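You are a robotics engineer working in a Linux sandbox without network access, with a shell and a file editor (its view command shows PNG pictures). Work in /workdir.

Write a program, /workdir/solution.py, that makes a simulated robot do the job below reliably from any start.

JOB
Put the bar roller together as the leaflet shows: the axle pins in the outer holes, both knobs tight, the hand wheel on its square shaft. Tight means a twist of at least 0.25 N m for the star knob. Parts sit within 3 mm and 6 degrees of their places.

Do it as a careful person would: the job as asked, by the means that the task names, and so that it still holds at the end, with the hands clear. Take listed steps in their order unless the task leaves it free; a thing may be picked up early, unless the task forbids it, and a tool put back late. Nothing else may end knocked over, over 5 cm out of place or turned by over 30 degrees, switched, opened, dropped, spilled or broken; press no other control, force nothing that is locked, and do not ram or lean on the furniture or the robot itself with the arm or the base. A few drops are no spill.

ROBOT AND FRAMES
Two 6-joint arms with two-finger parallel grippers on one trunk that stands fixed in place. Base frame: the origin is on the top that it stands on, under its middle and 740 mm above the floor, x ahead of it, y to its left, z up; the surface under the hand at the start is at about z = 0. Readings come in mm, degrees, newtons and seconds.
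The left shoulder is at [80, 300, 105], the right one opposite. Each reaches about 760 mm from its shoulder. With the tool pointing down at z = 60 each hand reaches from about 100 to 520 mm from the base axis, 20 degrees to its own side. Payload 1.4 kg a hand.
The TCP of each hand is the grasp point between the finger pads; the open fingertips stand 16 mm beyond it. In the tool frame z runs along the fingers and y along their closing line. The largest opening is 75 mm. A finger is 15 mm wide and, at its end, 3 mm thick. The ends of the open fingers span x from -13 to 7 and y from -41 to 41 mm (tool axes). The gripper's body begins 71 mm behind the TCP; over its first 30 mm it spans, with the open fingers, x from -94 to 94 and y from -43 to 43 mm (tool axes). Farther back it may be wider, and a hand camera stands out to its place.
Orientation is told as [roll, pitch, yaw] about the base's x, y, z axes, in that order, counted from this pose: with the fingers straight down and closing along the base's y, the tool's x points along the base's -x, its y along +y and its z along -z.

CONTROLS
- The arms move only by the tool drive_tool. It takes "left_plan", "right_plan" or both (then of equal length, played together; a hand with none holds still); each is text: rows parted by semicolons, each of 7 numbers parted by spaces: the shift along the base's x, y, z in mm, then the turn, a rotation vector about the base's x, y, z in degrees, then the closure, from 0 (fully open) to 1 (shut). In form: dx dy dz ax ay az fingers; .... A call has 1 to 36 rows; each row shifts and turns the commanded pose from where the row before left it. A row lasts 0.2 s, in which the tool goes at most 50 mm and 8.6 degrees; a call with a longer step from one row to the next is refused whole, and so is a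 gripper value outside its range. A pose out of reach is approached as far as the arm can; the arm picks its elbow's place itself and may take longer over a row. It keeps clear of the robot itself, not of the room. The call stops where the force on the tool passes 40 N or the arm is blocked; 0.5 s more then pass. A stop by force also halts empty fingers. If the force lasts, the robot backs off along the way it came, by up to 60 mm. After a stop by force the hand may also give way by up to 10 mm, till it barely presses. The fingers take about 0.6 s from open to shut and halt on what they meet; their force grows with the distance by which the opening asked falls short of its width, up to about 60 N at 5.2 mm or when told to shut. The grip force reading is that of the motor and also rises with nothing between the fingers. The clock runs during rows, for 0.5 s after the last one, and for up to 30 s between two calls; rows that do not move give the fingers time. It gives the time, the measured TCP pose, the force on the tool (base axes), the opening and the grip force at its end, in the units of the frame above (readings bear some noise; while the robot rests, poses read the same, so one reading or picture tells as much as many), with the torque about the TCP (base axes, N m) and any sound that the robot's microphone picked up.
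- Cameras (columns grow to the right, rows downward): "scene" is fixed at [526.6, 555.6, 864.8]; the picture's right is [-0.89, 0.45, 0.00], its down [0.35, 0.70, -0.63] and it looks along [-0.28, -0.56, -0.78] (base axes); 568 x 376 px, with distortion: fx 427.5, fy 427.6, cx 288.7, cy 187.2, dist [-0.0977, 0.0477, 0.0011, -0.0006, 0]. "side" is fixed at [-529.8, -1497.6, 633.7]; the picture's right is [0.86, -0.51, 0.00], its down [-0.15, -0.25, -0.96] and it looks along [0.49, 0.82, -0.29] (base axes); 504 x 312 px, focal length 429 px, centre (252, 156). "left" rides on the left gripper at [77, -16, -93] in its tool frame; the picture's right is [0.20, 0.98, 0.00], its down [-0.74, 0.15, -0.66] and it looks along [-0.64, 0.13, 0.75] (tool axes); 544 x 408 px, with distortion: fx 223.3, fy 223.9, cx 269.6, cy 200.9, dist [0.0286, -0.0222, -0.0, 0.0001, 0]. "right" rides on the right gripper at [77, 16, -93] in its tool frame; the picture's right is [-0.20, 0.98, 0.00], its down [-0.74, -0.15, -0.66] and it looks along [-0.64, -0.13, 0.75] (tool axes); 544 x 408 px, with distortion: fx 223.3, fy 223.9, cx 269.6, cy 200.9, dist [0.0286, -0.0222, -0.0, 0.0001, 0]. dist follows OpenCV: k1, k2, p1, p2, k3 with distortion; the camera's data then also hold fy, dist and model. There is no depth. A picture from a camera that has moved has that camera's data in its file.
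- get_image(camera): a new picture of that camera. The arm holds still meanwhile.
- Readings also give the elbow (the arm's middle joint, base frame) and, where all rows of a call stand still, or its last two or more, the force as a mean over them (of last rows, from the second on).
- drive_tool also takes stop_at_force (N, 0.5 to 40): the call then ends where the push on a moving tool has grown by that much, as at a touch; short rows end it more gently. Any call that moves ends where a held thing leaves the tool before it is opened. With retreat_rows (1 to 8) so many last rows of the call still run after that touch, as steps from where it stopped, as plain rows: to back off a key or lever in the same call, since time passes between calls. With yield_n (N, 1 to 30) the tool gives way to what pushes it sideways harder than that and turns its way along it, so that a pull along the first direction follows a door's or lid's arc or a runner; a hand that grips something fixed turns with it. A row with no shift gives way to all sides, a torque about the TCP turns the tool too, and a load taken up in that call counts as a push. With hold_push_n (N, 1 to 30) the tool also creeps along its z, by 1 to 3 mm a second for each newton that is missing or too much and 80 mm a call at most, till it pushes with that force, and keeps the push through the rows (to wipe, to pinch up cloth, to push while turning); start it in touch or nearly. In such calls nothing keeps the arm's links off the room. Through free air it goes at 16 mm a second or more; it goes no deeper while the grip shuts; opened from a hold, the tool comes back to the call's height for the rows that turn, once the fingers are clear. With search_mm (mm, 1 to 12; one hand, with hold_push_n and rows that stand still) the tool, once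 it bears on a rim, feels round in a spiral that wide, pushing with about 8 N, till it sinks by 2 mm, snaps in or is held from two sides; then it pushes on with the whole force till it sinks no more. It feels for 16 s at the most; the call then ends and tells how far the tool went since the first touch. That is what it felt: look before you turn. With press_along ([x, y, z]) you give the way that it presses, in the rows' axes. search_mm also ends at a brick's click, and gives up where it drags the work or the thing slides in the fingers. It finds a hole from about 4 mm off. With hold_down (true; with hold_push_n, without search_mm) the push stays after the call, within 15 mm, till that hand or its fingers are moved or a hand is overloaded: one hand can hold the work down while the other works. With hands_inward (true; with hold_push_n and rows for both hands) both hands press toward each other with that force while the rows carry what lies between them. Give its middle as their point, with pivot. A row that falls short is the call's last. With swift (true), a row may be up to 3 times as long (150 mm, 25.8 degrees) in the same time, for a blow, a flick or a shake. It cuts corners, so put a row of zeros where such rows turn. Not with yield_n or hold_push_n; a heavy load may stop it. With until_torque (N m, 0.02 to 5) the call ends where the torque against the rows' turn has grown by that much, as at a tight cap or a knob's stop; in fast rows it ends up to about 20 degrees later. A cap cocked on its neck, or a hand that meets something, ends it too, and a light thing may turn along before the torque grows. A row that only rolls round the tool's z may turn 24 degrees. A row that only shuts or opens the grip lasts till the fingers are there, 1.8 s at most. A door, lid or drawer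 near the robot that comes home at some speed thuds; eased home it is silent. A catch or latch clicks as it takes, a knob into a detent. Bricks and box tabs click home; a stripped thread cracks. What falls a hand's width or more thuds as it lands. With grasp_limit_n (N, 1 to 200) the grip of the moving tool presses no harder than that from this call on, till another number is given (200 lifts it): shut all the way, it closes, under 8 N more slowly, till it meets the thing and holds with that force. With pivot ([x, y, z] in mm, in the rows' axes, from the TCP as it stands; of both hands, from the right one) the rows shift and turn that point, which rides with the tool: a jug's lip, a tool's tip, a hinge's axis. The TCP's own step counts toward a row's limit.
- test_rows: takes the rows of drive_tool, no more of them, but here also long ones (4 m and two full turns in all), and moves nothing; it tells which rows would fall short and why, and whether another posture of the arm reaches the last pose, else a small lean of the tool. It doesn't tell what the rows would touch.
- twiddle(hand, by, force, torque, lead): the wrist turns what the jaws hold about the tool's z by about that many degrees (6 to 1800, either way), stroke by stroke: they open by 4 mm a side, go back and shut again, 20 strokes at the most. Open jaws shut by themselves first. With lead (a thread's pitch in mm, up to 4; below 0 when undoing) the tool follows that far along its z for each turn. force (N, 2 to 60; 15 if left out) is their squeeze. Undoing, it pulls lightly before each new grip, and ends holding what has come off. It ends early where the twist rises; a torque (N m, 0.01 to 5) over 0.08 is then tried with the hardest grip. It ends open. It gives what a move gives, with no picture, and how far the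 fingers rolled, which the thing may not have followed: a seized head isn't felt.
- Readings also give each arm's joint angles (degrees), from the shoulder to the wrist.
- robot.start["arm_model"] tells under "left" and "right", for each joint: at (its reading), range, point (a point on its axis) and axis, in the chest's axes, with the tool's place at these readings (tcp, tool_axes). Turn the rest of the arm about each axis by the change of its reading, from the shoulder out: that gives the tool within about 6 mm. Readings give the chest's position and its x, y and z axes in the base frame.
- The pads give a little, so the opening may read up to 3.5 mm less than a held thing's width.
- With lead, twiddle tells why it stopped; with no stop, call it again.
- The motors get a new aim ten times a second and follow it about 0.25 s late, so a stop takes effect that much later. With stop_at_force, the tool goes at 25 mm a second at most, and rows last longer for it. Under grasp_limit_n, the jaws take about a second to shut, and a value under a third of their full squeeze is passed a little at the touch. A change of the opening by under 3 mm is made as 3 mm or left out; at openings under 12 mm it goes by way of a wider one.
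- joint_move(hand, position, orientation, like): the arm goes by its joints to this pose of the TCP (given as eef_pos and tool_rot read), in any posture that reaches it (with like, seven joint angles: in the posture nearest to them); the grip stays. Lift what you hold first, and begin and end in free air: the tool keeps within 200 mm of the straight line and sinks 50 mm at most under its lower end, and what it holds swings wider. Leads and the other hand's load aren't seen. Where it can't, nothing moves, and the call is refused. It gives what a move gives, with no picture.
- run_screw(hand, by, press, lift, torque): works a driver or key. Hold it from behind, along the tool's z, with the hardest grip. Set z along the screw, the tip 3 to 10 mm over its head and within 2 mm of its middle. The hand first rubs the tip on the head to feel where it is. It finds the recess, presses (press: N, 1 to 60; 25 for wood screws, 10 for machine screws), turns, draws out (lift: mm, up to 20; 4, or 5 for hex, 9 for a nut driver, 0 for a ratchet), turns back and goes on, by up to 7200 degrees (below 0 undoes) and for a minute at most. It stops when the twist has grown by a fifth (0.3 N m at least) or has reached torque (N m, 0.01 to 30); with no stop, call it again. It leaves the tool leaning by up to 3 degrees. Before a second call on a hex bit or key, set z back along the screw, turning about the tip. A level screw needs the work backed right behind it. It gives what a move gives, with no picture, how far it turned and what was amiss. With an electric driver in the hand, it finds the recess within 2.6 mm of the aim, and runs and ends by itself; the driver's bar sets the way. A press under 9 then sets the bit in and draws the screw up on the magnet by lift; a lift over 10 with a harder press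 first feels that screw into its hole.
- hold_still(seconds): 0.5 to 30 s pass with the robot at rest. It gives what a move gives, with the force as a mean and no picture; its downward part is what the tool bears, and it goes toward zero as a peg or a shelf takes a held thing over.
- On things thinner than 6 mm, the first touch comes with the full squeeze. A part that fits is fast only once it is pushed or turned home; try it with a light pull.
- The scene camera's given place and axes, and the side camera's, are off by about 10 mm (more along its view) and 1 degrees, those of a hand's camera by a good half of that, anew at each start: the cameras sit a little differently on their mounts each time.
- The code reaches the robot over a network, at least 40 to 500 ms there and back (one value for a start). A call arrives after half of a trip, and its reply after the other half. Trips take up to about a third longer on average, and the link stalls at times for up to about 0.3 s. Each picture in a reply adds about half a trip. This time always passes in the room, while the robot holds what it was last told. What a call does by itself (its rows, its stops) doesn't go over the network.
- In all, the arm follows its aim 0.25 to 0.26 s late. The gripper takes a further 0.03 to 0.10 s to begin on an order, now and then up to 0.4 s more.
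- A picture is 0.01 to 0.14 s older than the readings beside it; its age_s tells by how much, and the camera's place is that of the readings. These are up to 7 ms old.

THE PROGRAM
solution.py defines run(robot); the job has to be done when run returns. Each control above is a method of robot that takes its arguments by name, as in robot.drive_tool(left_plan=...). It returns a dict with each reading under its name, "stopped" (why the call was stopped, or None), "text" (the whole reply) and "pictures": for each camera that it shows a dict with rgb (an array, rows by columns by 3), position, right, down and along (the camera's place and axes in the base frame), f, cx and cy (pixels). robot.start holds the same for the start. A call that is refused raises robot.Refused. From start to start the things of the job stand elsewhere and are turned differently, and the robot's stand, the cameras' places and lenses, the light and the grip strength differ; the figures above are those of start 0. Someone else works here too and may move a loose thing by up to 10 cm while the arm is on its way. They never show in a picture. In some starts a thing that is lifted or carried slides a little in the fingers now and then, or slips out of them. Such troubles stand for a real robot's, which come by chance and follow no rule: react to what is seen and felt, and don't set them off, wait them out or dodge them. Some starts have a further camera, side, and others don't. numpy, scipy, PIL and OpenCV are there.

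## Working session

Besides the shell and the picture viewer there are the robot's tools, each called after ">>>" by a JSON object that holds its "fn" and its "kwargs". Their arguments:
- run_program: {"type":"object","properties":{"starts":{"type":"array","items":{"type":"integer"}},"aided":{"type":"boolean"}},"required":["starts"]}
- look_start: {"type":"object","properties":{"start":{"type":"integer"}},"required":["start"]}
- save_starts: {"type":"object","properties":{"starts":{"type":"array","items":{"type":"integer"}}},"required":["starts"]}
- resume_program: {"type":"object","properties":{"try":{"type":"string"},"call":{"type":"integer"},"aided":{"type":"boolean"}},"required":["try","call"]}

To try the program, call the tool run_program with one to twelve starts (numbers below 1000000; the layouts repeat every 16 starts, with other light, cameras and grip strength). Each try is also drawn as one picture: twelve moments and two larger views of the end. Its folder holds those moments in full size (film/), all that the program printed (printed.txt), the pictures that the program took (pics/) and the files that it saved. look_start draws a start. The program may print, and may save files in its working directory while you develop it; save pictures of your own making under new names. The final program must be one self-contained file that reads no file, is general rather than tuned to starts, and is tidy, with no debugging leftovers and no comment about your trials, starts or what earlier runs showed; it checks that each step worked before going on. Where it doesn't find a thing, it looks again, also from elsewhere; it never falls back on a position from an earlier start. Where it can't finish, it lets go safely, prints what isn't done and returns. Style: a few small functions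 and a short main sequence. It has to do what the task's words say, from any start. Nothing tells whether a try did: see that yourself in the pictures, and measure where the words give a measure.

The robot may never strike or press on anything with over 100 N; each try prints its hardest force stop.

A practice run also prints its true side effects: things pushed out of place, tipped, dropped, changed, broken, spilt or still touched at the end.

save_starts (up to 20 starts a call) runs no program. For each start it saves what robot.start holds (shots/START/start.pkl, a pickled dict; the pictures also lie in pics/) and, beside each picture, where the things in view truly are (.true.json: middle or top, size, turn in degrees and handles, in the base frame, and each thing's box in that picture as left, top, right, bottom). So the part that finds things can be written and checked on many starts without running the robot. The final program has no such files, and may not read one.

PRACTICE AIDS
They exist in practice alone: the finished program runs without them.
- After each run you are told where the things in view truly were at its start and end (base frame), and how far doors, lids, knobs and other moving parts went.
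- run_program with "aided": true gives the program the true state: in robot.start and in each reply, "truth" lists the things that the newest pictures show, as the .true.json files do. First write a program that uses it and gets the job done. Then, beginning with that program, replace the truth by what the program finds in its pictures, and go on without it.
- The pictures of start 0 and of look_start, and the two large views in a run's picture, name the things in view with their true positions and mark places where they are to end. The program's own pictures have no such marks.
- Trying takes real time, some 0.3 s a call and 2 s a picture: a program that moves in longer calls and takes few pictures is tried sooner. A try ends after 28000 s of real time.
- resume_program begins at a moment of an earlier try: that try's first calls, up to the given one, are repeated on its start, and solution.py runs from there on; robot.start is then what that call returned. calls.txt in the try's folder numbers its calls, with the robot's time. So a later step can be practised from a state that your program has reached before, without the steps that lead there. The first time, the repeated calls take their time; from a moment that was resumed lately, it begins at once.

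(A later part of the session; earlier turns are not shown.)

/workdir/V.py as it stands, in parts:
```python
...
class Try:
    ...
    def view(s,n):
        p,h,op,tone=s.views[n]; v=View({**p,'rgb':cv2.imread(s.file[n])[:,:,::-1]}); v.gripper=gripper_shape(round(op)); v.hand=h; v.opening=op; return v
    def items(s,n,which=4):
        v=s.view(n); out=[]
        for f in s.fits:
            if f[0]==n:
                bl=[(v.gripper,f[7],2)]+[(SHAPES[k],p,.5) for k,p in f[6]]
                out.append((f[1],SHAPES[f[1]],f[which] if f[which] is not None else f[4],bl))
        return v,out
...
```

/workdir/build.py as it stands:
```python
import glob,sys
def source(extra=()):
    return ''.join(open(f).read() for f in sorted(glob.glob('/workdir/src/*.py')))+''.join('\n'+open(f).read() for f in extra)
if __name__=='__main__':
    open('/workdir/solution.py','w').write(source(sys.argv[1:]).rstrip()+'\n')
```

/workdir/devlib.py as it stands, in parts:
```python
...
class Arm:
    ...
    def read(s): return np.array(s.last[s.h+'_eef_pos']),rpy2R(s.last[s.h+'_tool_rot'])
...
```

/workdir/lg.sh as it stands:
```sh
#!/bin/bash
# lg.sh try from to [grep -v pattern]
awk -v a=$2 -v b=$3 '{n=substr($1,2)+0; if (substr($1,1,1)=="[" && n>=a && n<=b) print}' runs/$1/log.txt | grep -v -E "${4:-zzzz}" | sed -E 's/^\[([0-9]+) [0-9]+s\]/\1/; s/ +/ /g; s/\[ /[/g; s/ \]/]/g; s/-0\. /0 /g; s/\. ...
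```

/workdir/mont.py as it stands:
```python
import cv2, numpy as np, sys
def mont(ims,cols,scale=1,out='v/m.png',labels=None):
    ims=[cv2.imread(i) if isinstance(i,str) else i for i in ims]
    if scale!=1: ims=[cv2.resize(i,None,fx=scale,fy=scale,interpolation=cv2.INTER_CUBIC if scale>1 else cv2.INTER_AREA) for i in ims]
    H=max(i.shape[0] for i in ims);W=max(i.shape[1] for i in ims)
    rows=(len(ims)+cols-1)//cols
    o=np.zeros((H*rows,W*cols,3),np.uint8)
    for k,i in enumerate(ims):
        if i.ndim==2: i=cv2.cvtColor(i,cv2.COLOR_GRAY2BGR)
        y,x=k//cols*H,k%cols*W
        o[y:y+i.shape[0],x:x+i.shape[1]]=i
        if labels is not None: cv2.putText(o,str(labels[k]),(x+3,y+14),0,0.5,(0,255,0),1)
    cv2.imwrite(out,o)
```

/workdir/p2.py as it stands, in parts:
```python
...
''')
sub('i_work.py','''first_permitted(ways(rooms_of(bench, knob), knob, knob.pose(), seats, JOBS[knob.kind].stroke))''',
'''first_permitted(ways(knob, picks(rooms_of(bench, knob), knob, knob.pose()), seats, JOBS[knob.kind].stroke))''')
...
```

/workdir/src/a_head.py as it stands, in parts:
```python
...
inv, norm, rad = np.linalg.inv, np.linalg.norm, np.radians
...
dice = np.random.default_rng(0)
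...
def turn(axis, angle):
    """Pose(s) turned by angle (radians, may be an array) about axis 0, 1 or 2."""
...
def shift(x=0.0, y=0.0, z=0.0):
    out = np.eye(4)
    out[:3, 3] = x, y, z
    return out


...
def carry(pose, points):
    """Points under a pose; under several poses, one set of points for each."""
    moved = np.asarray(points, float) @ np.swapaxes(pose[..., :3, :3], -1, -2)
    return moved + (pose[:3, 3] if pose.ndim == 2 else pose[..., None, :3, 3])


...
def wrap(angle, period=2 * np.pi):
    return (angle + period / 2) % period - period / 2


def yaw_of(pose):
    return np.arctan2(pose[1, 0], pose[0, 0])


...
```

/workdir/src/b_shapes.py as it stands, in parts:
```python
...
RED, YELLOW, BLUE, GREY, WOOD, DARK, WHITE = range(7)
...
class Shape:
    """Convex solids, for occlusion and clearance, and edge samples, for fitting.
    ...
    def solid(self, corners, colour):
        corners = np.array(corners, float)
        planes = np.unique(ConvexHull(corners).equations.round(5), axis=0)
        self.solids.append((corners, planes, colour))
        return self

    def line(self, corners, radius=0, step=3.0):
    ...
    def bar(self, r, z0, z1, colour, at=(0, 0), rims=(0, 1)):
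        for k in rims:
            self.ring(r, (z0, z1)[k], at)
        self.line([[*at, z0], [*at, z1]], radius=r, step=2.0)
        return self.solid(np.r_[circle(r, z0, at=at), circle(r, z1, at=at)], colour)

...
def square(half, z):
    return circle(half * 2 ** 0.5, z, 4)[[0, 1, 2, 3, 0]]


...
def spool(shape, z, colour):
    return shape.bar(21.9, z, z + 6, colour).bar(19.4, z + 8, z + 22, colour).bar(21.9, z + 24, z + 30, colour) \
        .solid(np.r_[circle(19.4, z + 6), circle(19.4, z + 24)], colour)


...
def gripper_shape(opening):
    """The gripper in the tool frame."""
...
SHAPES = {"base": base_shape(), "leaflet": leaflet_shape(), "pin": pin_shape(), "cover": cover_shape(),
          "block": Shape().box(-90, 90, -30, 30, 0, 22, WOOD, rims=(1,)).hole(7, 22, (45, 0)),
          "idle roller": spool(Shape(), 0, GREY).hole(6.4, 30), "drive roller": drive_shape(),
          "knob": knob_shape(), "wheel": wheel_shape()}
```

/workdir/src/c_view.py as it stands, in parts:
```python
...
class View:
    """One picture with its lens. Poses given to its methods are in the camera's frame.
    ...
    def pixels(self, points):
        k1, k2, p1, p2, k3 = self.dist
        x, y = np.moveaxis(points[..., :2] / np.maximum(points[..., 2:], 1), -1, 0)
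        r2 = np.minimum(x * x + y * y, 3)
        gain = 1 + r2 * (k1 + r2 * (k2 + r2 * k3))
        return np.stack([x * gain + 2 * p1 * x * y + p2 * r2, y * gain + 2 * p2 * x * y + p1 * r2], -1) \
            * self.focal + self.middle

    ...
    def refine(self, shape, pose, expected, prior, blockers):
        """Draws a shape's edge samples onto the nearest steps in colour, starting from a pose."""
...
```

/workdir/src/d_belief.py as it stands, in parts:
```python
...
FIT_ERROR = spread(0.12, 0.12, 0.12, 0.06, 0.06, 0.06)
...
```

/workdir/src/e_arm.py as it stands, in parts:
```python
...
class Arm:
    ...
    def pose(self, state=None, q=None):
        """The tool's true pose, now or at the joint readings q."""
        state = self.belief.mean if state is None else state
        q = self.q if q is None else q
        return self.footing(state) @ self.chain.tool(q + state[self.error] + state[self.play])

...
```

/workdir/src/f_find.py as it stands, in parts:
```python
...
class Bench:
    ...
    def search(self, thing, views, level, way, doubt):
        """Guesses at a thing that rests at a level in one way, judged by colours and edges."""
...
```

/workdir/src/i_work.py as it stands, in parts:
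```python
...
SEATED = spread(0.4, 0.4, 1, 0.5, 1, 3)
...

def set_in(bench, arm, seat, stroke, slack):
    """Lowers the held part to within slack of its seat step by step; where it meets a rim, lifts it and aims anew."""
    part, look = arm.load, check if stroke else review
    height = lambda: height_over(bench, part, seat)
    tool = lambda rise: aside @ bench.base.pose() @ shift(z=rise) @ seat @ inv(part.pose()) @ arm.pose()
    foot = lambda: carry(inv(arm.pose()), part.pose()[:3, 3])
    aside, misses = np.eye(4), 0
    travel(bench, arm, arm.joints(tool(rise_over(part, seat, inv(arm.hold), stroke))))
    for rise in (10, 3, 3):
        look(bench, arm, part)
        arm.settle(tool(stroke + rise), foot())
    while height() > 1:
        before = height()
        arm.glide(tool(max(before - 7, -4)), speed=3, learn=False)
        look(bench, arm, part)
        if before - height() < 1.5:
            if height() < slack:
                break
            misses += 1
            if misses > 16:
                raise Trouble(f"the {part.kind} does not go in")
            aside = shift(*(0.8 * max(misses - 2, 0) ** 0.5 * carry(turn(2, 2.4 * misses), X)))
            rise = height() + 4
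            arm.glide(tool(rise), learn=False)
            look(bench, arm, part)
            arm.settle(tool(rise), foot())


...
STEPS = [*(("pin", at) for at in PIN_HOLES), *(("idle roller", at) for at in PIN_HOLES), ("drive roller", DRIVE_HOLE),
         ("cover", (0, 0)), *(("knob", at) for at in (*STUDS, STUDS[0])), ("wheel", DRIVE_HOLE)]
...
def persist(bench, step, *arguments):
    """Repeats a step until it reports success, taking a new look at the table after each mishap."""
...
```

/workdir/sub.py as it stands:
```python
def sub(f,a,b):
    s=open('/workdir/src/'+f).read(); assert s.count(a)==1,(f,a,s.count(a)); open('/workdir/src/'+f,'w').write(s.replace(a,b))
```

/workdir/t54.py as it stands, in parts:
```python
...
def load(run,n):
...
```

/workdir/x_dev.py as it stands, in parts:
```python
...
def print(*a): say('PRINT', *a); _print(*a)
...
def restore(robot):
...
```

```bash
cd /workdir && cat V.py; ./lg.sh 036_start60 1045 1196 "grip|glide" | head -70
```

```text
from S import *
import sys,os,json,glob as _g
class Try:
    def __init__(s,d):
        s.d=d if d.startswith('runs') else 'runs/'+d
        s.views,s.fits,s.calls=pickle.load(open(s.d+'/log.pkl','rb'))
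        pics=sorted((f for f in _g.glob(s.d+'/pics/*.json') if not f.endswith('true.json')),key=lambda f:int(os.path.basename(f).split('_')[0]))
        J=[(f,json.load(open(f))) for f in pics]; s.file={}; k=len(J)-1
        for n in sorted(s.views,reverse=True):
            p,h=s.views[n][:2]
            while k>=0 and not (h in J[k][0] and np.allclose(J[k][1]['position'],p['position'],atol=.06)): k-=1
            s.file[n]=J[k][0][:-5]+'.png'; k-=1
    def view(s,n):
        p,h,op,tone=s.views[n]; v=View({**p,'rgb':cv2.imread(s.file[n])[:,:,::-1]}); v.gripper=gripper_shape(round(op)); v.hand=h; v.opening=op; return v
    def items(s,n,which=4):
        v=s.view(n); out=[]
        for f in s.fits:
            if f[0]==n:
                bl=[(v.gripper,f[7],2)]+[(SHAPES[k],p,.5) for k,p in f[6]]
                out.append((f[1],SHAPES[f[1]],f[which] if f[which] is not None else f[4],bl))
        return v,out
    def show(s,n,kinds=None,which=4,box=None,scale=2,gam=1,marks=True):
        v,it=s.items(n,which); it=[i[1:] for i in it if kinds is None or i[0] in kinds]
        im=show(v,it if marks else [],scale,crop=False,gam=gam)
        if box: im=im[box[1]*scale:box[3]*scale,box[0]*scale:box[2]*scale]
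        return im
if __name__=='__main__':
    T=Try(sys.argv[1]); ns=[int(a) for a in sys.argv[2].split(',')]; box=eval(os.environ.get('BOX','None')); sc=int(os.environ.get('SC',1 if len(ns)>2 and not box else 2))
    mont([T.show(n,box=box,scale=sc,which=int(os.environ.get('W',4)),gam=float(os.environ.get('G',1)),marks=not os.environ.get('RAW')) for n in ns],int(os.environ.get('C',min(3,len(ns)))),labels=ns)
1048 wheel ok 0.94/1.6/158 H[-0.6 -0.2 26.3 -3.7 8.9 -44.9] B[51.9 0.4 112.1 0.1 -0.3 43.] TRUE 368 -80 z110 t0 y133
1050 wheel ok 0.94/1.8/157 H[-0.5 -0.3 26.4 -3.7 8.9 -44.9] B[51.9 0.5 111.7 0.1 -0.4 43.1] TRUE 368 -80 z110 t0 y133
1050 PRINT the wheel does not go in
1050 STEP TROUBLE
1051 travel left [0 -30 110 80 90 0.] [226.1 298.9 194.5]
1054 travel right [-38.4 -2.8 120.8 50.5 91.9 4.6] [248.7 -458.1 61.2]
1055 wheel ok 0.97/2.5/165 H[0.1 -0.1 26.3 -3.7 9 -44.9] B[-49.8 -377.9 34.7 -0.5 0.1 1.4] TRUE 266 -457 z33 t1 y91
1059 wheel ok 0.96/2.4/163 H[0 -0.3 26.4 -3.7 8.9 -44.9] B[-51.7 -376.7 9.3 -0.1 0 1.6] TRUE 265 -456 z8 t0 y92
1064 wheel ok 0.97/2.2/165 H[-0.3 0.3 26.1 -3.7 8.8 -44.9] B[-51 -376.6 4.1 -0.2 -0.1 1.7] TRUE 265 -456 z3 t0 y92
1066 wheel ok 0.97/2.8/165 H[0.2 -0.4 26.1 -3.6 8.9 -44.9] B[-51.2 -376.9 0.4 -0.2 -0.5 1.6] TRUE 265 -456 z0 t0 y92
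1069 wheel ok 0.95/1.4/184 [249.8 -459.3 0 0 0 0.1] TRUE 265 -456 z0 t0 y92
1071 wheel ok 0.95/1.4/205 [250.1 -459.2 0 0 0 0.2] TRUE 265 -456 z0 t0 y92
1072 travel right [0 -30 110 80 90 0.] [208.3 -303.6 186.5]
1074 travel right [0 -30 110 80 90 0.] [208 -302.2 187.]
1115 travel right [35.9 21.1 74.5 76.1 75.5 -68.3] [362.1 -90.7 139.9]
1118 travel right [0 -30 110 80 90 0.] [210.4 -301.4 192.1]
1122 plan wheel right 1.5 tilt 15 
1123 travel right [-38.1 -8.5 125.9 45.2 92.3 4.8] [246.9 -456.2 64.5]
1124 wheel ok 0.94/0.7/217 [249.6 -460.5 0 0 0 -0.] TRUE 265 -456 z0 t0 y92
1125 wheel ok 0.94/0.3/216 [249.7 -460.4 0 0 0 -0.] TRUE 265 -456 z0 t0 y92
1133 wheel ok 0.93/2.2/186 [250.2 -460 0 0 0 0.1] TRUE 265 -456 z0 t0 y92
1135 wheel ok 0.96/0.2/168 H[1.2 -0.1 25.2 -5.8 14.2 -45.] B[-52 -377.3 -0.5 0.1 0.1 1.6] TRUE 265 -457 z0 t0 y92
1137 wheel ok 0.97/0.4/172 H[1.3 -0.1 25 -5.9 14.2 -45.1] B[-54.2 -375 33 0.6 0.7 1.7] TRUE 262 -454 z32 t1 y92
1138 travel right [35.4 19.7 72.9 75.4 77.6 -51.6] [359.6 -96.6 152.8]
1139 wheel ok 0.95/1.3/165 H[0.5 -0.3 25.1 -5.9 14.2 -45.2] B[49.2 -6.6 127.7 0.1 1.2 132.9] TRUE 365 -87 z127 t1 y-137
1144 pin ?? 0.31/0.7/-2 B[0.1 66.1 11.9 0.4 -0.4 -119.9] TRUE 316 -14 z12 t0 y-120
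1144 wheel ok 0.95/1.7/164 H[0.5 -0.6 24.4 -5.8 14.1 -45.1] B[52.2 0 123.8 0.1 0.1 133.6] TRUE 368 -80 z123 t0 y-137
1148 pin ?? 0.38/0.7/0 B[0.1 66.1 11.8 0.3 -0.4 -119.9] TRUE 316 -14 z12 t0 y-120
1148 wheel ok 0.95/1.4/165 H[0.6 -0.5 25 -5.9 14.1 -45.1] B[52.2 -0.1 116 0.1 0.2 133.6] TRUE 368 -81 z115 t0 y-137
1150 wheel ok 0.94/1.4/163 H[0.8 -0.7 25 -6 14.1 -45.1] B[51.7 0.5 110.8 0.2 -0.2 133.6] TRUE 368 -80 z110 t0 y-137
1152 pin ?? 0.41/0.2/0 B[0.1 66.1 11.8 0.4 -0.4 -119.9] TRUE 316 -14 z12 t0 y-120
1152 wheel ok 0.94/1.3/162 H[0.5 -0.3 25 -6 14.1 -45.1] B[51.6 0.7 110.5 -0.4 -0.9 133.6] TRUE 368 -80 z109 t1 y-137
1154 pin ?? 0.41/0.3/0 B[0.1 66.1 11.8 0.3 -0.4 -119.9] TRUE 316 -14 z12 t0 y-120
1154 wheel ok 0.95/1.6/164 H[0.8 -0.9 24.9 -5.9 14.1 -45.] B[51.6 0.1 114.3 0 -0.2 133.6] TRUE 368 -80 z114 t0 y-137
1156 wheel ok 0.94/1.3/163 H[0.4 -0.3 25.1 -5.9 14.1 -45.1] B[51.7 0.8 110.5 0 -0.1 133.6] TRUE 368 -80 z110 t0 y-137
1158 wheel ok 0.94/1.5/161 H[0.6 -0.6 24.8 -5.9 14.2 -45.] B[51.8 0.4 110.7 -0.3 -0.7 133.5] TRUE 368 -80 z110 t1 y-137
1160 pin ?? 0.39/0.1/0 B[0.1 66.1 11.8 0.3 -0.4 -119.9] TRUE 316 -14 z12 t0 y-120
1160 wheel ok 0.95/0.9/165 H[0.7 -0.1 25.4 -5.9 14.1 -45.1] B[51.3 -0.1 114.8 -0.1 -0.2 133.6] TRUE 367 -80 z114 t0 y-137
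1166 pin ?? 0.42/0.4/0 B[0.1 66.1 11.8 0.3 -0.4 -119.9] TRUE 316 -14 z12 t0 y-120
1166 wheel ok 0.94/0.9/162 H[0.7 -0.2 25 -5.9 14.1 -45.1] B[51.8 0.5 110.7 0.1 -0.4 133.5] TRUE 368 -80 z110 t0 y-137
1168 wheel ok 0.94/1.0/162 H[0.9 -0.4 24.9 -5.9 14.1 -45.1] B[51.7 0.7 110.3 -0.4 -0.9 133.5] TRUE 368 -80 z109 t1 y-137
1170 pin ?? 0.41/0.3/0 B[0.1 66.1 11.6 0.4 -0.4 -119.8] TRUE 316 -14 z12 t0 y-120
1170 wheel ok 0.94/1.2/162 H[0.5 -0.3 25 -5.9 14.1 -45.1] B[51.8 0.5 112.7 0.4 0.2 133.5] TRUE 368 -80 z112 t0 y-137
1174 wheel ok 0.94/0.7/161 H[1 -0.3 25.2 -5.9 14.1 -45.1] B[51.8 0.5 110.6 0.1 -0.4 133.5] TRUE 368 -80 z110 t0 y-137
1176 wheel ok 0.94/0.9/162 H[0.8 -0.3 25.2 -6 14.1 -45.1] B[51.8 0.7 110.2 -0.1 -0.8 133.5] TRUE 368 -80 z109 t1 y-137
1178 pin ?? 0.36/0.4/-1 B[0.1 66.1 11.7 0.4 -0.5 -119.8] TRUE 316 -14 z12 t0 y-120
1178 wheel ok 0.95/1.0/166 H[0.8 -0.4 25.2 -6 14.1 -45.1] B[51.2 0.2 114.2 0.1 -0.4 133.5] TRUE 367 -80 z113 t0 y-137
1183 wheel ok 0.94/1.3/162 H[0.4 -0.2 25.4 -5.9 14.1 -45.1] B[52 0.3 108.5 -0.3 -0.1 133.4] TRUE 368 -80 z108 t0 y-137
1185 wheel ok 0.94/0.9/162 H[0.7 -0.2 25.1 -5.9 14 -45.1] B[52 0.3 102.1 -0.2 -0.2 133.4] TRUE 368 -80 z101 t0 y-137
1187 pin ?? 0.35/0.4/-1 B[0.1 66.1 11.9 0.5 -0.6 -119.8] TRUE 316 -14 z12 t0 y-120
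1187 wheel ok 0.93/1.2/159 H[0.6 -0.4 25.1 -5.9 14.1 -45.2] B[51.9 0.4 96.6 -0.1 -0.2 133.8] TRUE 368 -80 z96 t0 y-136
1189 pin ?? 0.36/0.4/0 B[0.1 66.1 11.9 0.5 -0.5 -119.8] TRUE 316 -14 z12 t0 y-120
1189 wheel ok 0.93/1.1/159 H[0.7 -0.4 25.4 -5.9 14.1 -45.2] B[52 0.4 94.4 -0.4 -0.6 133.7] TRUE 368 -80 z93 t1 y-137
1192 pin ?? 0.39/0.3/0 B[0.1 66.1 11.9 0.4 -0.5 -119.8] TRUE 316 -14 z12 t0 y-120
1192 wheel ok 0.93/0.6/180 B[52 0.2 94.2 0.1 0.1 133.7] TRUE 368 -80 z94 t0 y-137
1194 wheel ok 0.96/0.5/218 B[52 0.2 94 0.1 0.1 133.5] TRUE 368 -80 z94 t0 y-137
1195 travel right [0 -30 110 80 90 0.] [211.3 -300.2 192.2]
1196 PRINT The bar roller is put together.
1196 STEP END
1196 PRINT calls 1196 sim 1904 s cpu 499 s
```

```bash
cd /workdir && for r in runs/036_start* runs/030_start*; do python3 - "$r" <<'E'
import sys,re
L=open(sys.argv[1]+'/log.txt').read().split('\n')
k=[i for i,l in enumerate(L) if 'STEP wheel' in l][0]
import pickle
views,fits,calls=pickle.load(open(sys.argv[1]+'/log.pkl','rb'))
n0=int(L[k][1:].split()[0])
tr=[ (c[0],x['yaw']) for c in calls if c[0]>n0 for x in (c[3].get('truth') or []) if x['name']=='drive roller']
w=[l for l in L[k:] if ' wheel ok' in l and 'H[' in l and re.search(r'z11\d',l)]
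ys=[int(re.search(r'y(-?\d+)$',l).group(1)) for l in w]
print(sys.argv[1], 'drive',tr[0][1], 'wheel',ys[:1], 'diff', [(y-tr[0][1]+45)%90-45 for y in ys[:1]], 'n',len(ys))
E
done
```

```text
runs/036_start56 drive 165.0 wheel [-13] diff [2.0] n 2
runs/036_start57 drive -88.0 wheel [-86] diff [2.0] n 2
runs/036_start58 drive -48.0 wheel [-51] diff [-3.0] n 4
runs/036_start59 drive -69.0 wheel [-70] diff [-1.0] n 3
runs/036_start60 drive 140.0 wheel [133] diff [-7.0] n 52
runs/036_start61 drive -15.0 wheel [-103] diff [2.0] n 2
runs/036_start62 drive 133.0 wheel [37] diff [-6.0] n 11
runs/036_start63 drive 112.0 wheel [108] diff [-4.0] n 2
runs/036_start64 drive 55.0 wheel [-125] diff [0.0] n 2
runs/036_start65 drive 15.0 wheel [-70] diff [5.0] n 4
runs/036_start66 drive 151.0 wheel [-26] diff [3.0] n 1
runs/036_start67 drive 79.0 wheel [-12] diff [-1.0] n 2
runs/030_start21 drive 45.0 wheel [-138] diff [-3.0] n 2
runs/030_start32 drive 58.0 wheel [-119] diff [3.0] n 2
runs/030_start33 drive 0.0 wheel [-88] diff [2.0] n 2
runs/030_start34 drive 151.0 wheel [56] diff [-5.0] n 3
runs/030_start36 drive -21.0 wheel [-109] diff [2.0] n 2
runs/030_start38 drive 56.0 wheel [60] diff [4.0] n 2
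runs/030_start39 drive -94.0 wheel [173] diff [-3.0] n 1
runs/030_start40 drive 165.0 wheel [-14] diff [1.0] n 1
runs/030_start42 drive -54.0 wheel [-56] diff [-2.0] n 1
runs/030_start43 drive -52.0 wheel [123] diff [-5.0] n 2
```

```bash
cd /workdir && BOX="(200,120,340,240)" SC=5 C=2 python3 V.py 036_start60 884,1117 && cp v/m.png v/m1.png && RAW=1 BOX="(200,120,340,240)" SC=5 C=2 python3 V.py 036_start60 884,1117
```

```text
(no output)
```

View /workdir/v/m1.png

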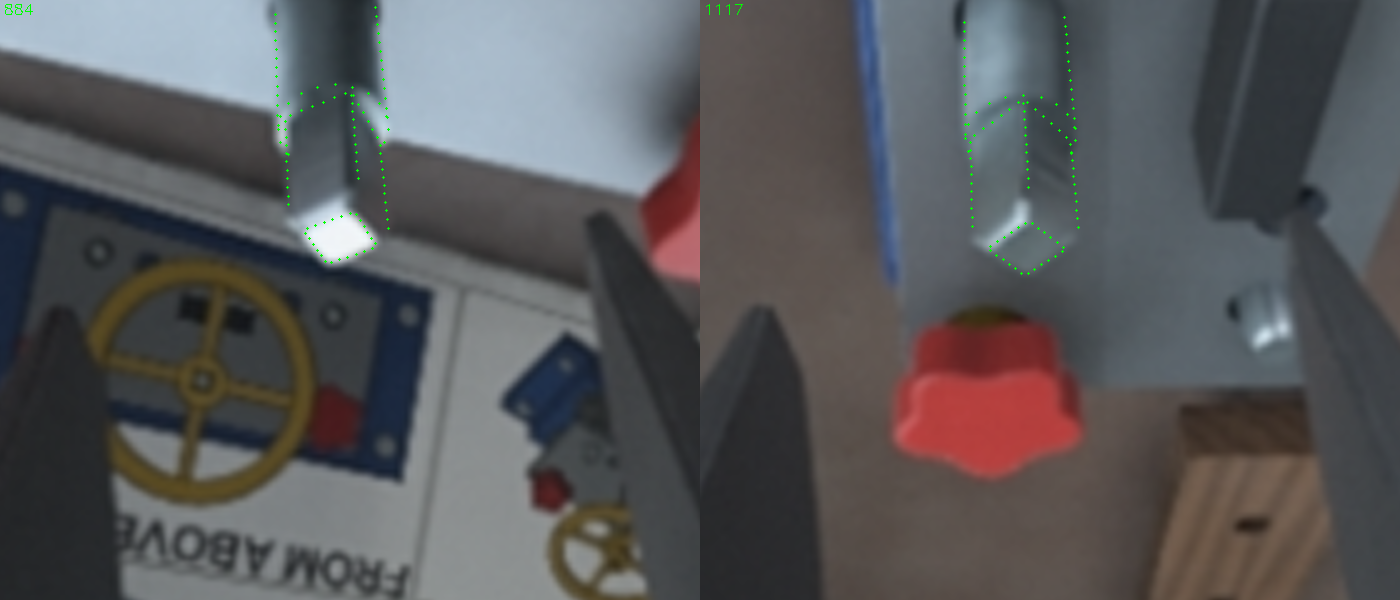

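View /workdir/v/m.png

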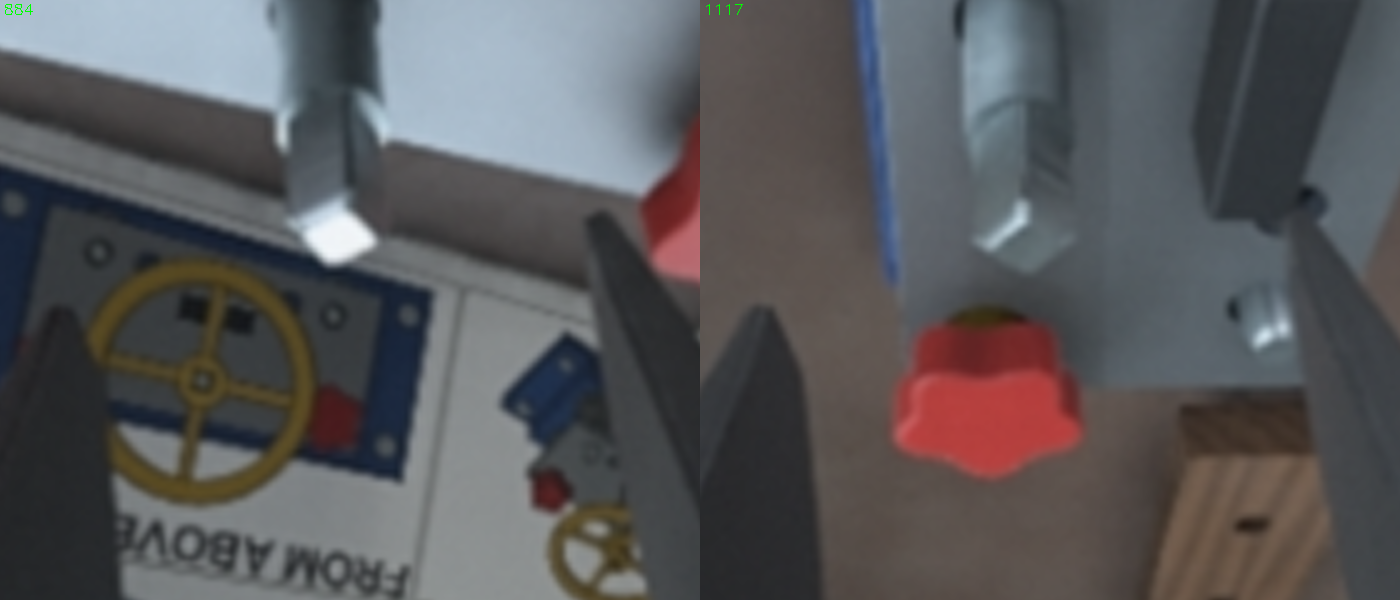

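```bash
cd /workdir && cat S.py | head -30; cat > t60.py <<'E'
from V import *
rows=[]
for d in sorted(_g.glob('runs/03[06]_start*'))+sorted(_g.glob('runs/02[5-9]_start*')):
    try:
        L=open(d+'/log.txt').read().split('\n')
        k=[i for i,l in enumerate(L) if 'STEP wheel' in l][0]
    except Exception: continue
    n0=int(L[k][1:].split()[0]); T=Try(d)
    # pictures with only the drive roller fitted
    by=defaultdict(list)
    for f in T.fits:
        if f[0]>n0: by[f[0]].append(f)
    for n,fs in by.items():
        if len(fs)==1 and fs[0][1]=='drive roller':
            f=fs[0]; base=[p for kk,p in f[6] if kk=='base'][0]; cov=[p for kk,p in f[6] if kk=='cover'][0]
            c=[c for c in T.calls if c[0]==n][0]; tr=[x for x in c[3]['truth'] if x['name']=='drive roller'][0]
            est=np.degrees(yaw_of(inv(base)@f[4])); true=tr['yaw']
            eye=inv(f[4])[:3,3]-[0,0,95]
            rel=np.degrees(np.arctan2(eye[1],eye[0]))
            err=wrap(est-true,90)
            rows.append((d,n,err,wrap(rel+err,90),norm(eye),np.degrees(np.arcsin(eye[2]/norm(eye))),true))
for r in sorted(rows,key=lambda r:r[3]): print('%s %d err %.1f rel %.0f dist %.0f elev %.0f'%r[:6])
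print(np.sqrt(np.mean([r[2]**2 for r in rows])))
pickle.dump(rows,open('v/sq.pkl','wb'))
E
python3 t60.py
```

```text
import glob as _g, pickle
for _f in sorted(_g.glob('/workdir/src/*.py')): exec(compile(open(_f).read(),_f,'exec'))
from mont import mont
np.set_printoptions(precision=2,suppress=True,linewidth=170)
def show(view,items,scale=3,pad=25,crop=True,gam=1):
    im=cv2.resize(view.rgb[:,:,::-1],None,fx=scale,fy=scale,interpolation=cv2.INTER_CUBIC); allq=[]
    if gam!=1: im=(255*(im/255.)**gam).astype(np.uint8)
    for k,it in enumerate(items):
        shape,pose=it[:2]; bl=it[2] if len(it)>2 else ()
        m=view.edge_marks(shape,pose,bl,3)
        if m is None: continue
        allq.append(m[1])
        for u in m[1]: cv2.circle(im,tuple(np.int32(np.rint((u+.5)*scale-.5))),1 if scale>2 else 0,[(0,255,0),(255,0,255),(0,255,255),(255,255,0)][k%4],-1)
    if crop and allq:
        q=np.vstack(allq); lo=np.clip(q.min(0)*scale-pad,0,None).astype(int); hi=(q.max(0)*scale+pad).astype(int); im=im[lo[1]:hi[1],lo[0]:hi[0]]
    return im
def readpose(rd,h):
    T=shift(*rd[h+'_eef_pos']); T[:3,:3]=Rotation.from_euler('xyz',rd[h+'_tool_rot'],degrees=True).as_matrix()@DOWN[:3,:3]; return T
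def survey(n): return pickle.load(open(f'/workdir/runs/00{7 if n<8 else 8}_start{n}/log.pkl','rb'))
def truths(n):
    import json
    T={}
    for f in _g.glob(f'/workdir/shots/{n%16}/pics/*.true.json'):
        for t in json.load(open(f))['things']: T[(t['name'],tuple(t['centre']))]=t
    return [t for k,t in sorted(T.items())]
def show(view,items,scale=3,pad=25,crop=True,gam=1):
    im=cv2.resize(view.rgb[:,:,::-1],None,fx=scale,fy=scale,interpolation=cv2.INTER_CUBIC); allq=[]
    if gam!=1: im=(255*(im/255.)**gam).astype(np.uint8)
    for k,it in enumerate(items):
        m=view.samples(it[0],it[1],it[2] if len(it)>2 else ())[1]Traceback (most recent call last):
  File "/workdir/t60.py", line 3, in <module>
    for d in sorted(_g.glob('runs/03[06]_start*'))+sorted(_g.glob('runs/02[5-9]_start*')):
                    ^^
NameError: name '_g' is not defined
```

```bash
cd /workdir && sed -i '1a import glob as _g' t60.py && python3 t60.py
```

```text
runs/030_start34 784 err -3.8 rel -40 dist 156 elev 44
runs/028_start29 817 err 1.3 rel -39 dist 150 elev 44
runs/028_start28 898 err -0.8 rel -39 dist 160 elev 44
runs/036_start66 809 err 3.1 rel -38 dist 150 elev 45
runs/036_start66 755 err 0.9 rel -37 dist 149 elev 46
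runs/030_start32 827 err 2.3 rel -36 dist 146 elev 47
runs/027_start20 863 err 2.6 rel -36 dist 158 elev 43
runs/027_start30 764 err 6.5 rel -33 dist 145 elev 44
runs/036_start64 756 err -0.2 rel -32 dist 154 elev 45
runs/027_start22 746 err -0.6 rel -32 dist 162 elev 44
runs/030_start39 740 err -3.4 rel -31 dist 141 elev 45
runs/036_start60 784 err 4.3 rel -30 dist 147 elev 45
runs/036_start60 884 err -7.0 rel -29 dist 146 elev 45
runs/036_start60 840 err 4.7 rel -29 dist 146 elev 45
runs/030_start38 857 err 4.4 rel -24 dist 136 elev 46
runs/036_start62 742 err -6.1 rel -23 dist 134 elev 42
runs/030_start32 883 err 2.8 rel -23 dist 150 elev 46
runs/030_start21 824 err -2.2 rel -21 dist 148 elev 44
runs/028_start25 872 err -0.8 rel -21 dist 138 elev 46
runs/036_start58 843 err -2.6 rel -18 dist 141 elev 46
runs/036_start63 872 err -4.3 rel -18 dist 157 elev 43
runs/036_start63 817 err -3.9 rel -17 dist 156 elev 44
runs/030_start43 725 err -4.9 rel -17 dist 139 elev 46
runs/030_start42 820 err -1.6 rel -14 dist 132 elev 46
runs/036_start65 802 err 4.6 rel -10 dist 144 elev 45
runs/027_start28 830 err -2.1 rel -5 dist 158 elev 45
runs/027_start24 1010 err -0.8 rel 3 dist 154 elev 43
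runs/036_start59 725 err -1.1 rel 3 dist 141 elev 46
runs/030_start33 853 err 1.8 rel 17 dist 143 elev 46
runs/036_start57 783 err 2.1 rel 21 dist 147 elev 46
runs/027_start20 932 err -3.1 rel 21 dist 158 elev 45
runs/030_start40 953 err 1.0 rel 22 dist 154 elev 42
runs/036_start56 963 err 2.2 rel 23 dist 151 elev 43
runs/036_start67 799 err -0.4 rel 33 dist 146 elev 46
runs/028_start19 705 err -3.0 rel 34 dist 154 elev 46
runs/036_start61 815 err 1.8 rel 35 dist 146 elev 44
runs/030_start36 807 err 1.8 rel 41 dist 145 elev 46
runs/036_start60 1117 err -5.5 rel 45 dist 146 elev 45
3.3113056003812686
```

```bash
cd /workdir && cat > t61.py <<'E'
from V import *
rows=pickle.load(open('v/sq.pkl','rb')); ims=[];labs=[]; data=[]
Ts={}
for r in rows:
    d,n=r[:2]
    if d not in Ts: Ts={d:Try(d)}
    T=Ts[d]; v=T.view(n); f=[f for f in T.fits if f[0]==n][0]
    c=v.pixels(carry(f[4],[0,0,92])).astype(int)
    im=cv2.resize(v.rgb[c[1]-24:c[1]+24,c[0]-17:c[0]+17,::-1],None,fx=5,fy=5,interpolation=cv2.INTER_CUBIC)
    ims.append(im); labs.append('%.1f'%r[2])
    p,h,op,tone=T.views[n]
    data.append((r,{**p,'rgb':v.rgb},op,f))
pickle.dump(data,open('v/sqd.pkl','wb'))
mont(ims,10,labels=labs)
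E
python3 t61.py
```

```text
(no output)
```

View /workdir/v/m.png

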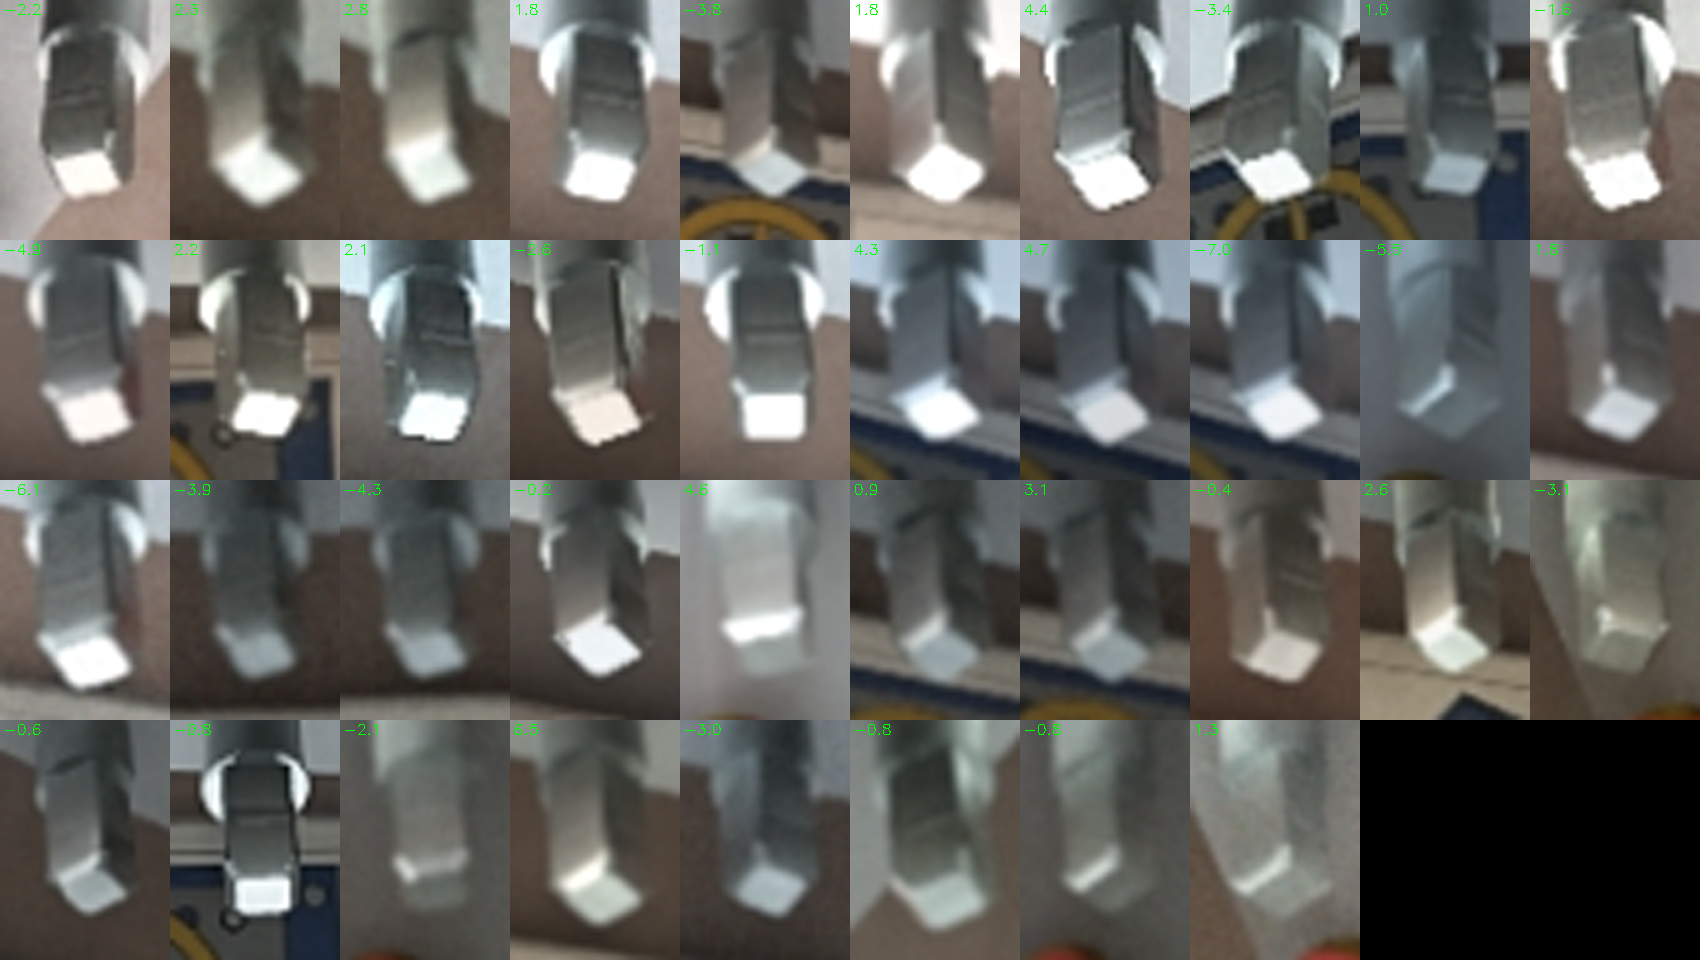

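```bash
cd /workdir && cat > t62.py <<'E'
from S import *
import sys
data=pickle.load(open('v/sqd.pkl','rb'))
def mk(half,c,top,rim98,vert=True,z98=98):
    shape = spool(Shape().bar(5.9, 1.5, 15, GREY, rims=(0,)), 15, YELLOW).bar(7.45, 45, 81, GREY)
    pts=np.concatenate([carry(turn(2,k*np.pi/2),[(half,half-c,0),(half-c,half,0)][:1+(c>0)]) for k in range(4)])
    ring=np.r_[pts,pts[:1]]
    shape.line(square(half,81),step=1.5)
    if rim98: shape.line(square(half,z98),step=1.5)
    if vert:
        for p in pts: shape.line([p+81*Z,p+z98*Z],step=1.5)
    shape.line(square(top,101),step=1.2)
    shape.solid(np.r_[pts+81*Z,pts+z98*Z],GREY)
    return shape.solid(np.r_[pts+z98*Z, square(top, 101)], GREY)
V=[]
for r,p,op,f in data:
    v=View(p); V.append((r,v,f,[(gripper_shape(round(op)),f[7],2)]+[(SHAPES[k],q,.5) for k,q in f[6]]))
def test(shape,step=6):
    errs=[]
    for r,v,f,bl in V:
        base=[q for k,q in f[6] if k=='base'][0]; seat=base@shift(52,0,13)
        fits=[v.refine(shape,seat@turn(2,rad(a)),seat@turn(2,rad(a)),inv(SEATED+FIT_ERROR),bl) for a in np.arange(-18,19,step)+r[6]+dice.uniform(-3,3)]
        ft=max(filter(None,fits),key=lambda x:x.evidence)
        errs.append(wrap(np.degrees(yaw_of(inv(base)@ft.pose))-r[6],90))
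    e=np.array(errs); return 'mean %.1f rms %.1f max %.1f n>4: %d'%(e.mean(),np.sqrt((e**2).mean()),abs(e).max(),(abs(e)>4).sum())
if __name__=='__main__':
  for a in eval(sys.argv[1]): print(a,test(mk(*a)),flush=True)
E
time python3 t62.py "[(4.8,0,3.5,0),(4.8,0,3.5,1),(4.8,0,3.5,0,0),(4.8,0,3.5,1,0),(4.9,.5,3.5,0),(4.9,.8,3.5,0),(4.9,1.1,3.5,0),(4.9,.8,3.5,1),(5,1,3.5,0),(4.9,.8,3.8,0)]"
```

```text
(4.8, 0, 3.5, 0) mean -0.4 rms 3.4 max 7.5 n>4: 10
(4.8, 0, 3.5, 1) mean 0.3 rms 3.8 max 8.8 n>4: 13
(4.8, 0, 3.5, 0, 0) mean 0.7 rms 3.3 max 6.7 n>4: 10
(4.8, 0, 3.5, 1, 0) mean 0.1 rms 5.3 max 14.1 n>4: 15
(4.9, 0.5, 3.5, 0) mean 0.6 rms 3.3 max 6.4 n>4: 10
(4.9, 0.8, 3.5, 0) mean 0.3 rms 3.4 max 8.6 n>4: 8
(4.9, 1.1, 3.5, 0) mean 1.3 rms 5.3 max 11.2 n>4: 15
(4.9, 0.8, 3.5, 1) mean 0.2 rms 3.4 max 8.4 n>4: 9
(5, 1, 3.5, 0) mean -0.2 rms 4.5 max 11.1 n>4: 13
(4.9, 0.8, 3.8, 0) mean 0.4 rms 3.5 max 8.5 n>4: 8
real	0m50.461s
user	0m50.177s
sys	0m0.083s
```

```bash
cd /workdir && python3 - <<'E'
from sub import sub
sub('i_work.py','''    tool = lambda rise: aside @ bench.base.pose() @ shift(z=rise) @ seat @ inv(part.pose()) @ arm.pose()
''','''    tool = lambda rise: bench.base.pose() @ shift(z=rise) @ seat @ aside @ inv(part.pose()) @ arm.pose()
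''')
sub('i_work.py','''            aside = shift(*(0.8 * max(misses - 2, 0) ** 0.5 * carry(turn(2, 2.4 * misses), X)))
''','''            aside = new_aim(part, misses)
''')
sub('i_work.py','''def set_in(bench, arm, seat, stroke, slack):
''','''def new_aim(part, misses):
    """Where to try after so many misses: along a spiral round the seat and, on the square, turned to and fro."""
    twist = 5 * (misses % 3 - 1) if part.kind == "wheel" else 0
    return shift(*(0.8 * max(misses - 2, 0) ** 0.5 * carry(turn(2, 2.4 * misses), X))) @ turn(2, rad(twist))


def set_in(bench, arm, seat, stroke, slack):
''')
E
grep -n "STEP" runs/036_start59/log.txt; cat mk.sh; cat x_exp.py
```

```text
1:[0 0s] STEP
22:[45 84s] STEP pin (0, 66)
70:[91 137s] STEP pin (0, -66)
117:[136 194s] STEP idle roller (0, 66)
174:[194 272s] STEP idle roller (0, -66)
228:[249 344s] STEP drive roller (52, 0)
285:[307 421s] STEP cover (0, 0)
336:[359 497s] STEP knob (56, 76)
496:[533 828s] STEP knob (56, -76)
647:[705 1160s] STEP knob (56, 76)
663:[721 1183s] STEP wheel (52, 0)
721:[781 1262s] STEP END
#!/bin/bash
# mk.sh TRY CALL : builds solution.py with x_exp.py and the checkpoint embedded
cd /workdir; python3 -c "
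import base64,zlib
open('x_ck.py','w').write('CK=(%s,%r)\n'%($2,base64.b64encode(zlib.compress(open('runs/$1/ck$2.pkl','rb').read()))))"
python3 build.py x_dev.py x_ck.py ${3:-x_exp.py}
def experiment(robot):
    b = restore(robot)
    stand_down(b); survey(b)
    for step in STEPS[7:8]: persist(b, install, *step)
```

```bash
cd /workdir && cat > x_exp.py <<'E'
_ms = measure_square
def measure_square(b): return _ms(b) + rad(9.5)
def experiment(robot):
    b = restore(robot)
    for step in STEPS[9:]: persist(b, install, *step)
E
./mk.sh 036_start59 721
```

```text
(no output)
```

>>> {"fn": "resume_program", "kwargs": {"try": "036_start59", "call": 721, "aided": true}}

```text
start 59: the program ran to its end; ended at 1302 s after 80 calls; force stops 0; side effects: none; picture: runs/037_start59/film.png
truly, at the start (base frame, mm): idle roller middle [457.0, -22.0, 15.0], turned -144.0 degrees; axle pin middle [228.0, 203.0, 39.0], turned -114.0 degrees; idle roller middle [343.0, 126.0, 15.0], turned 176.0 degrees; drive roller middle [182.0, -16.0, 51.0], turned -36.0 degrees; cover plate middle [261.0, -393.0, 15.0], turned -122.0 degrees; hand wheel middle [469.0, -312.0, 14.0], turned 178.0 degrees; star knob middle [467.0, -105.0, 11.0], turned -79.0 degrees; star knob middle [424.0, -198.0, 11.0], turned -151.0 degrees; axle block middle [220.0, 185.0, 11.0], turned -114.0 degrees; leaflet middle [606.0, 40.0, 133.0], turned -90.0 degrees
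truly, at the end (base frame, mm): axle pin middle [316.0, -146.0, 46.0], turned -75.0 degrees; idle roller middle [316.0, -147.0, 43.0], turned 153.0 degrees; axle pin middle [316.0, -14.0, 46.0], turned -150.0 degrees; idle roller middle [316.0, -14.0, 43.0], turned 177.0 degrees; drive roller middle [368.0, -80.0, 64.0], turned -68.0 degrees; cover plate middle [343.0, -80.0, 75.0], turned -90.0 degrees; hand wheel middle [368.0, -80.0, 108.0], turned -66.0 degrees; star knob middle [372.0, -4.0, 79.0], turned 59.0 degrees; star knob middle [372.0, -156.0, 79.0], turned 91.0 degrees; axle block middle [220.0, 185.0, 11.0], turned -114.0 degrees
calls 801 sim 1302 s cpu 46 s
```

```bash
cd /workdir; ./lg.sh 037_start59 745 801 "grip|glide|pin" | head -40
```

```text
747 wheel ok 0.95/0.7/167 H[1.8 0 25.4 -5.8 14 -44.9] B[153 -234.4 -0.7 -0.1 0.1 -1.9] TRUE 469 -312 z0 t0 y178
749 wheel ok 0.96/1.3/170 H[2.1 0 25.6 -5.7 14.1 -44.9] B[150 -234.5 29.2 -0.1 1.3 -1.9] TRUE 467 -312 z28 t1 y178
750 travel right [33.6 22.7 69.4 78.9 78.7 -40.2] [367.2 -78.9 156.1]
751 wheel ok 0.94/1.1/170 H[2.9 0.4 30.1 -6 13.8 -46.] B[49.3 -5.1 126.4 -0.3 0.6 119.6] TRUE 366 -85 z125 t1 y-60
757 wheel ok 0.94/0.4/170 H[2.8 0.2 30.2 -5.9 13.8 -46.] B[51.4 -0.1 124.3 0 0.1 119.1] TRUE 368 -80 z124 t0 y-61
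760 wheel ok 0.94/0.4/172 H[3.1 0.5 30.2 -5.9 13.9 -46.1] B[51.4 0 116.4 0.1 0.1 119.] TRUE 367 -80 z116 t0 y-61
765 wheel ok 0.94/1.7/171 H[2.6 1.3 30.6 -6 13.9 -46.1] B[51.9 0.2 111.2 0 -0.1 119.2] TRUE 368 -80 z111 t0 y-61
767 wheel ok 0.94/0.7/172 H[2.4 0.6 30.2 -5.9 13.8 -46.1] B[52.2 0.3 110.7 -0.5 -0.7 119.2] TRUE 368 -80 z110 t1 y-61
769 wheel ok 0.94/0.6/171 H[3.1 0.3 30.5 -5.9 13.9 -46.] B[51.9 0.1 113.4 0 -0.1 119.] TRUE 368 -80 z113 t0 y-61
771 wheel ok 0.93/1.1/170 H[3.3 -0.1 30.3 -5.9 13.8 -45.9] B[52.2 0.2 110.8 -0.3 -0.3 119.] TRUE 368 -80 z110 t0 y-61
773 wheel ok 0.94/1.7/171 H[3.4 -0.4 30 -5.9 13.8 -45.9] B[52.2 0.4 110.4 -0.4 -0.8 119.] TRUE 368 -80 z110 t1 y-61
775 wheel ok 0.95/0.9/174 H[2.6 0.9 30.4 -6 13.8 -46.2] B[52.2 -0.1 111.5 0 0.2 123.5] TRUE 368 -81 z111 t0 y-56
779 wheel ok 0.94/0.9/172 H[3 0.9 30.1 -6 13.9 -46.1] B[52.3 0.1 111.3 -0.3 -0.5 124.] TRUE 368 -80 z110 t1 y-56
781 wheel ok 0.94/0.2/174 H[2.8 0.5 30.2 -6 13.8 -46.1] B[52.4 0.3 110.8 -0.6 -1 124.] TRUE 368 -80 z110 t1 y-56
783 wheel ok 0.95/0.6/174 H[2.9 0.2 30.2 -6 13.6 -46.] B[50.8 -0.9 113 0.1 0.2 114.2] TRUE 366 -81 z113 t0 y-66
788 wheel ok 0.94/0.8/172 H[2.9 0.8 30.4 -6 13.8 -46.1] B[52.3 0.2 110 -0.3 -0.4 113.9] TRUE 368 -80 z109 t1 y-66
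790 wheel ok 0.94/2.4/170 H[2.1 1.6 30.7 -6 13.8 -46.4] B[52.5 0.2 100.7 -0.3 -0.1 114.1] TRUE 368 -80 z100 t0 y-66
792 wheel ok 0.94/0.7/173 H[2.9 0 29.8 -5.9 13.8 -46.1] B[52.4 0.1 95.5 -0.4 -0.1 114.] TRUE 368 -80 z95 t0 y-66
794 wheel ok 0.94/0.5/171 H[2.9 0.6 30.4 -5.9 13.8 -46.1] B[52.4 0.2 93.9 -0.5 -0.3 114.] TRUE 368 -80 z93 t1 y-66
797 wheel ok 0.93/1.8/183 B[52.6 0 93.9 0 0 113.9] TRUE 368 -80 z94 t0 y-66
799 idle roller ?? 0.32/1.9/-2 B[-0.1 66.1 28.1 0 0 -0.1] TRUE 316 -14 z28 t0 y177
799 wheel ok 0.96/0.4/213 B[52.5 0 93.9 0 0.1 113.9] TRUE 368 -80 z94 t0 y-66
800 travel right [0 -30 110 80 90 0.] [232.9 -294.3 199.9]
801 STEP END
801 PRINT calls 801 sim 1302 s cpu 46 s
```

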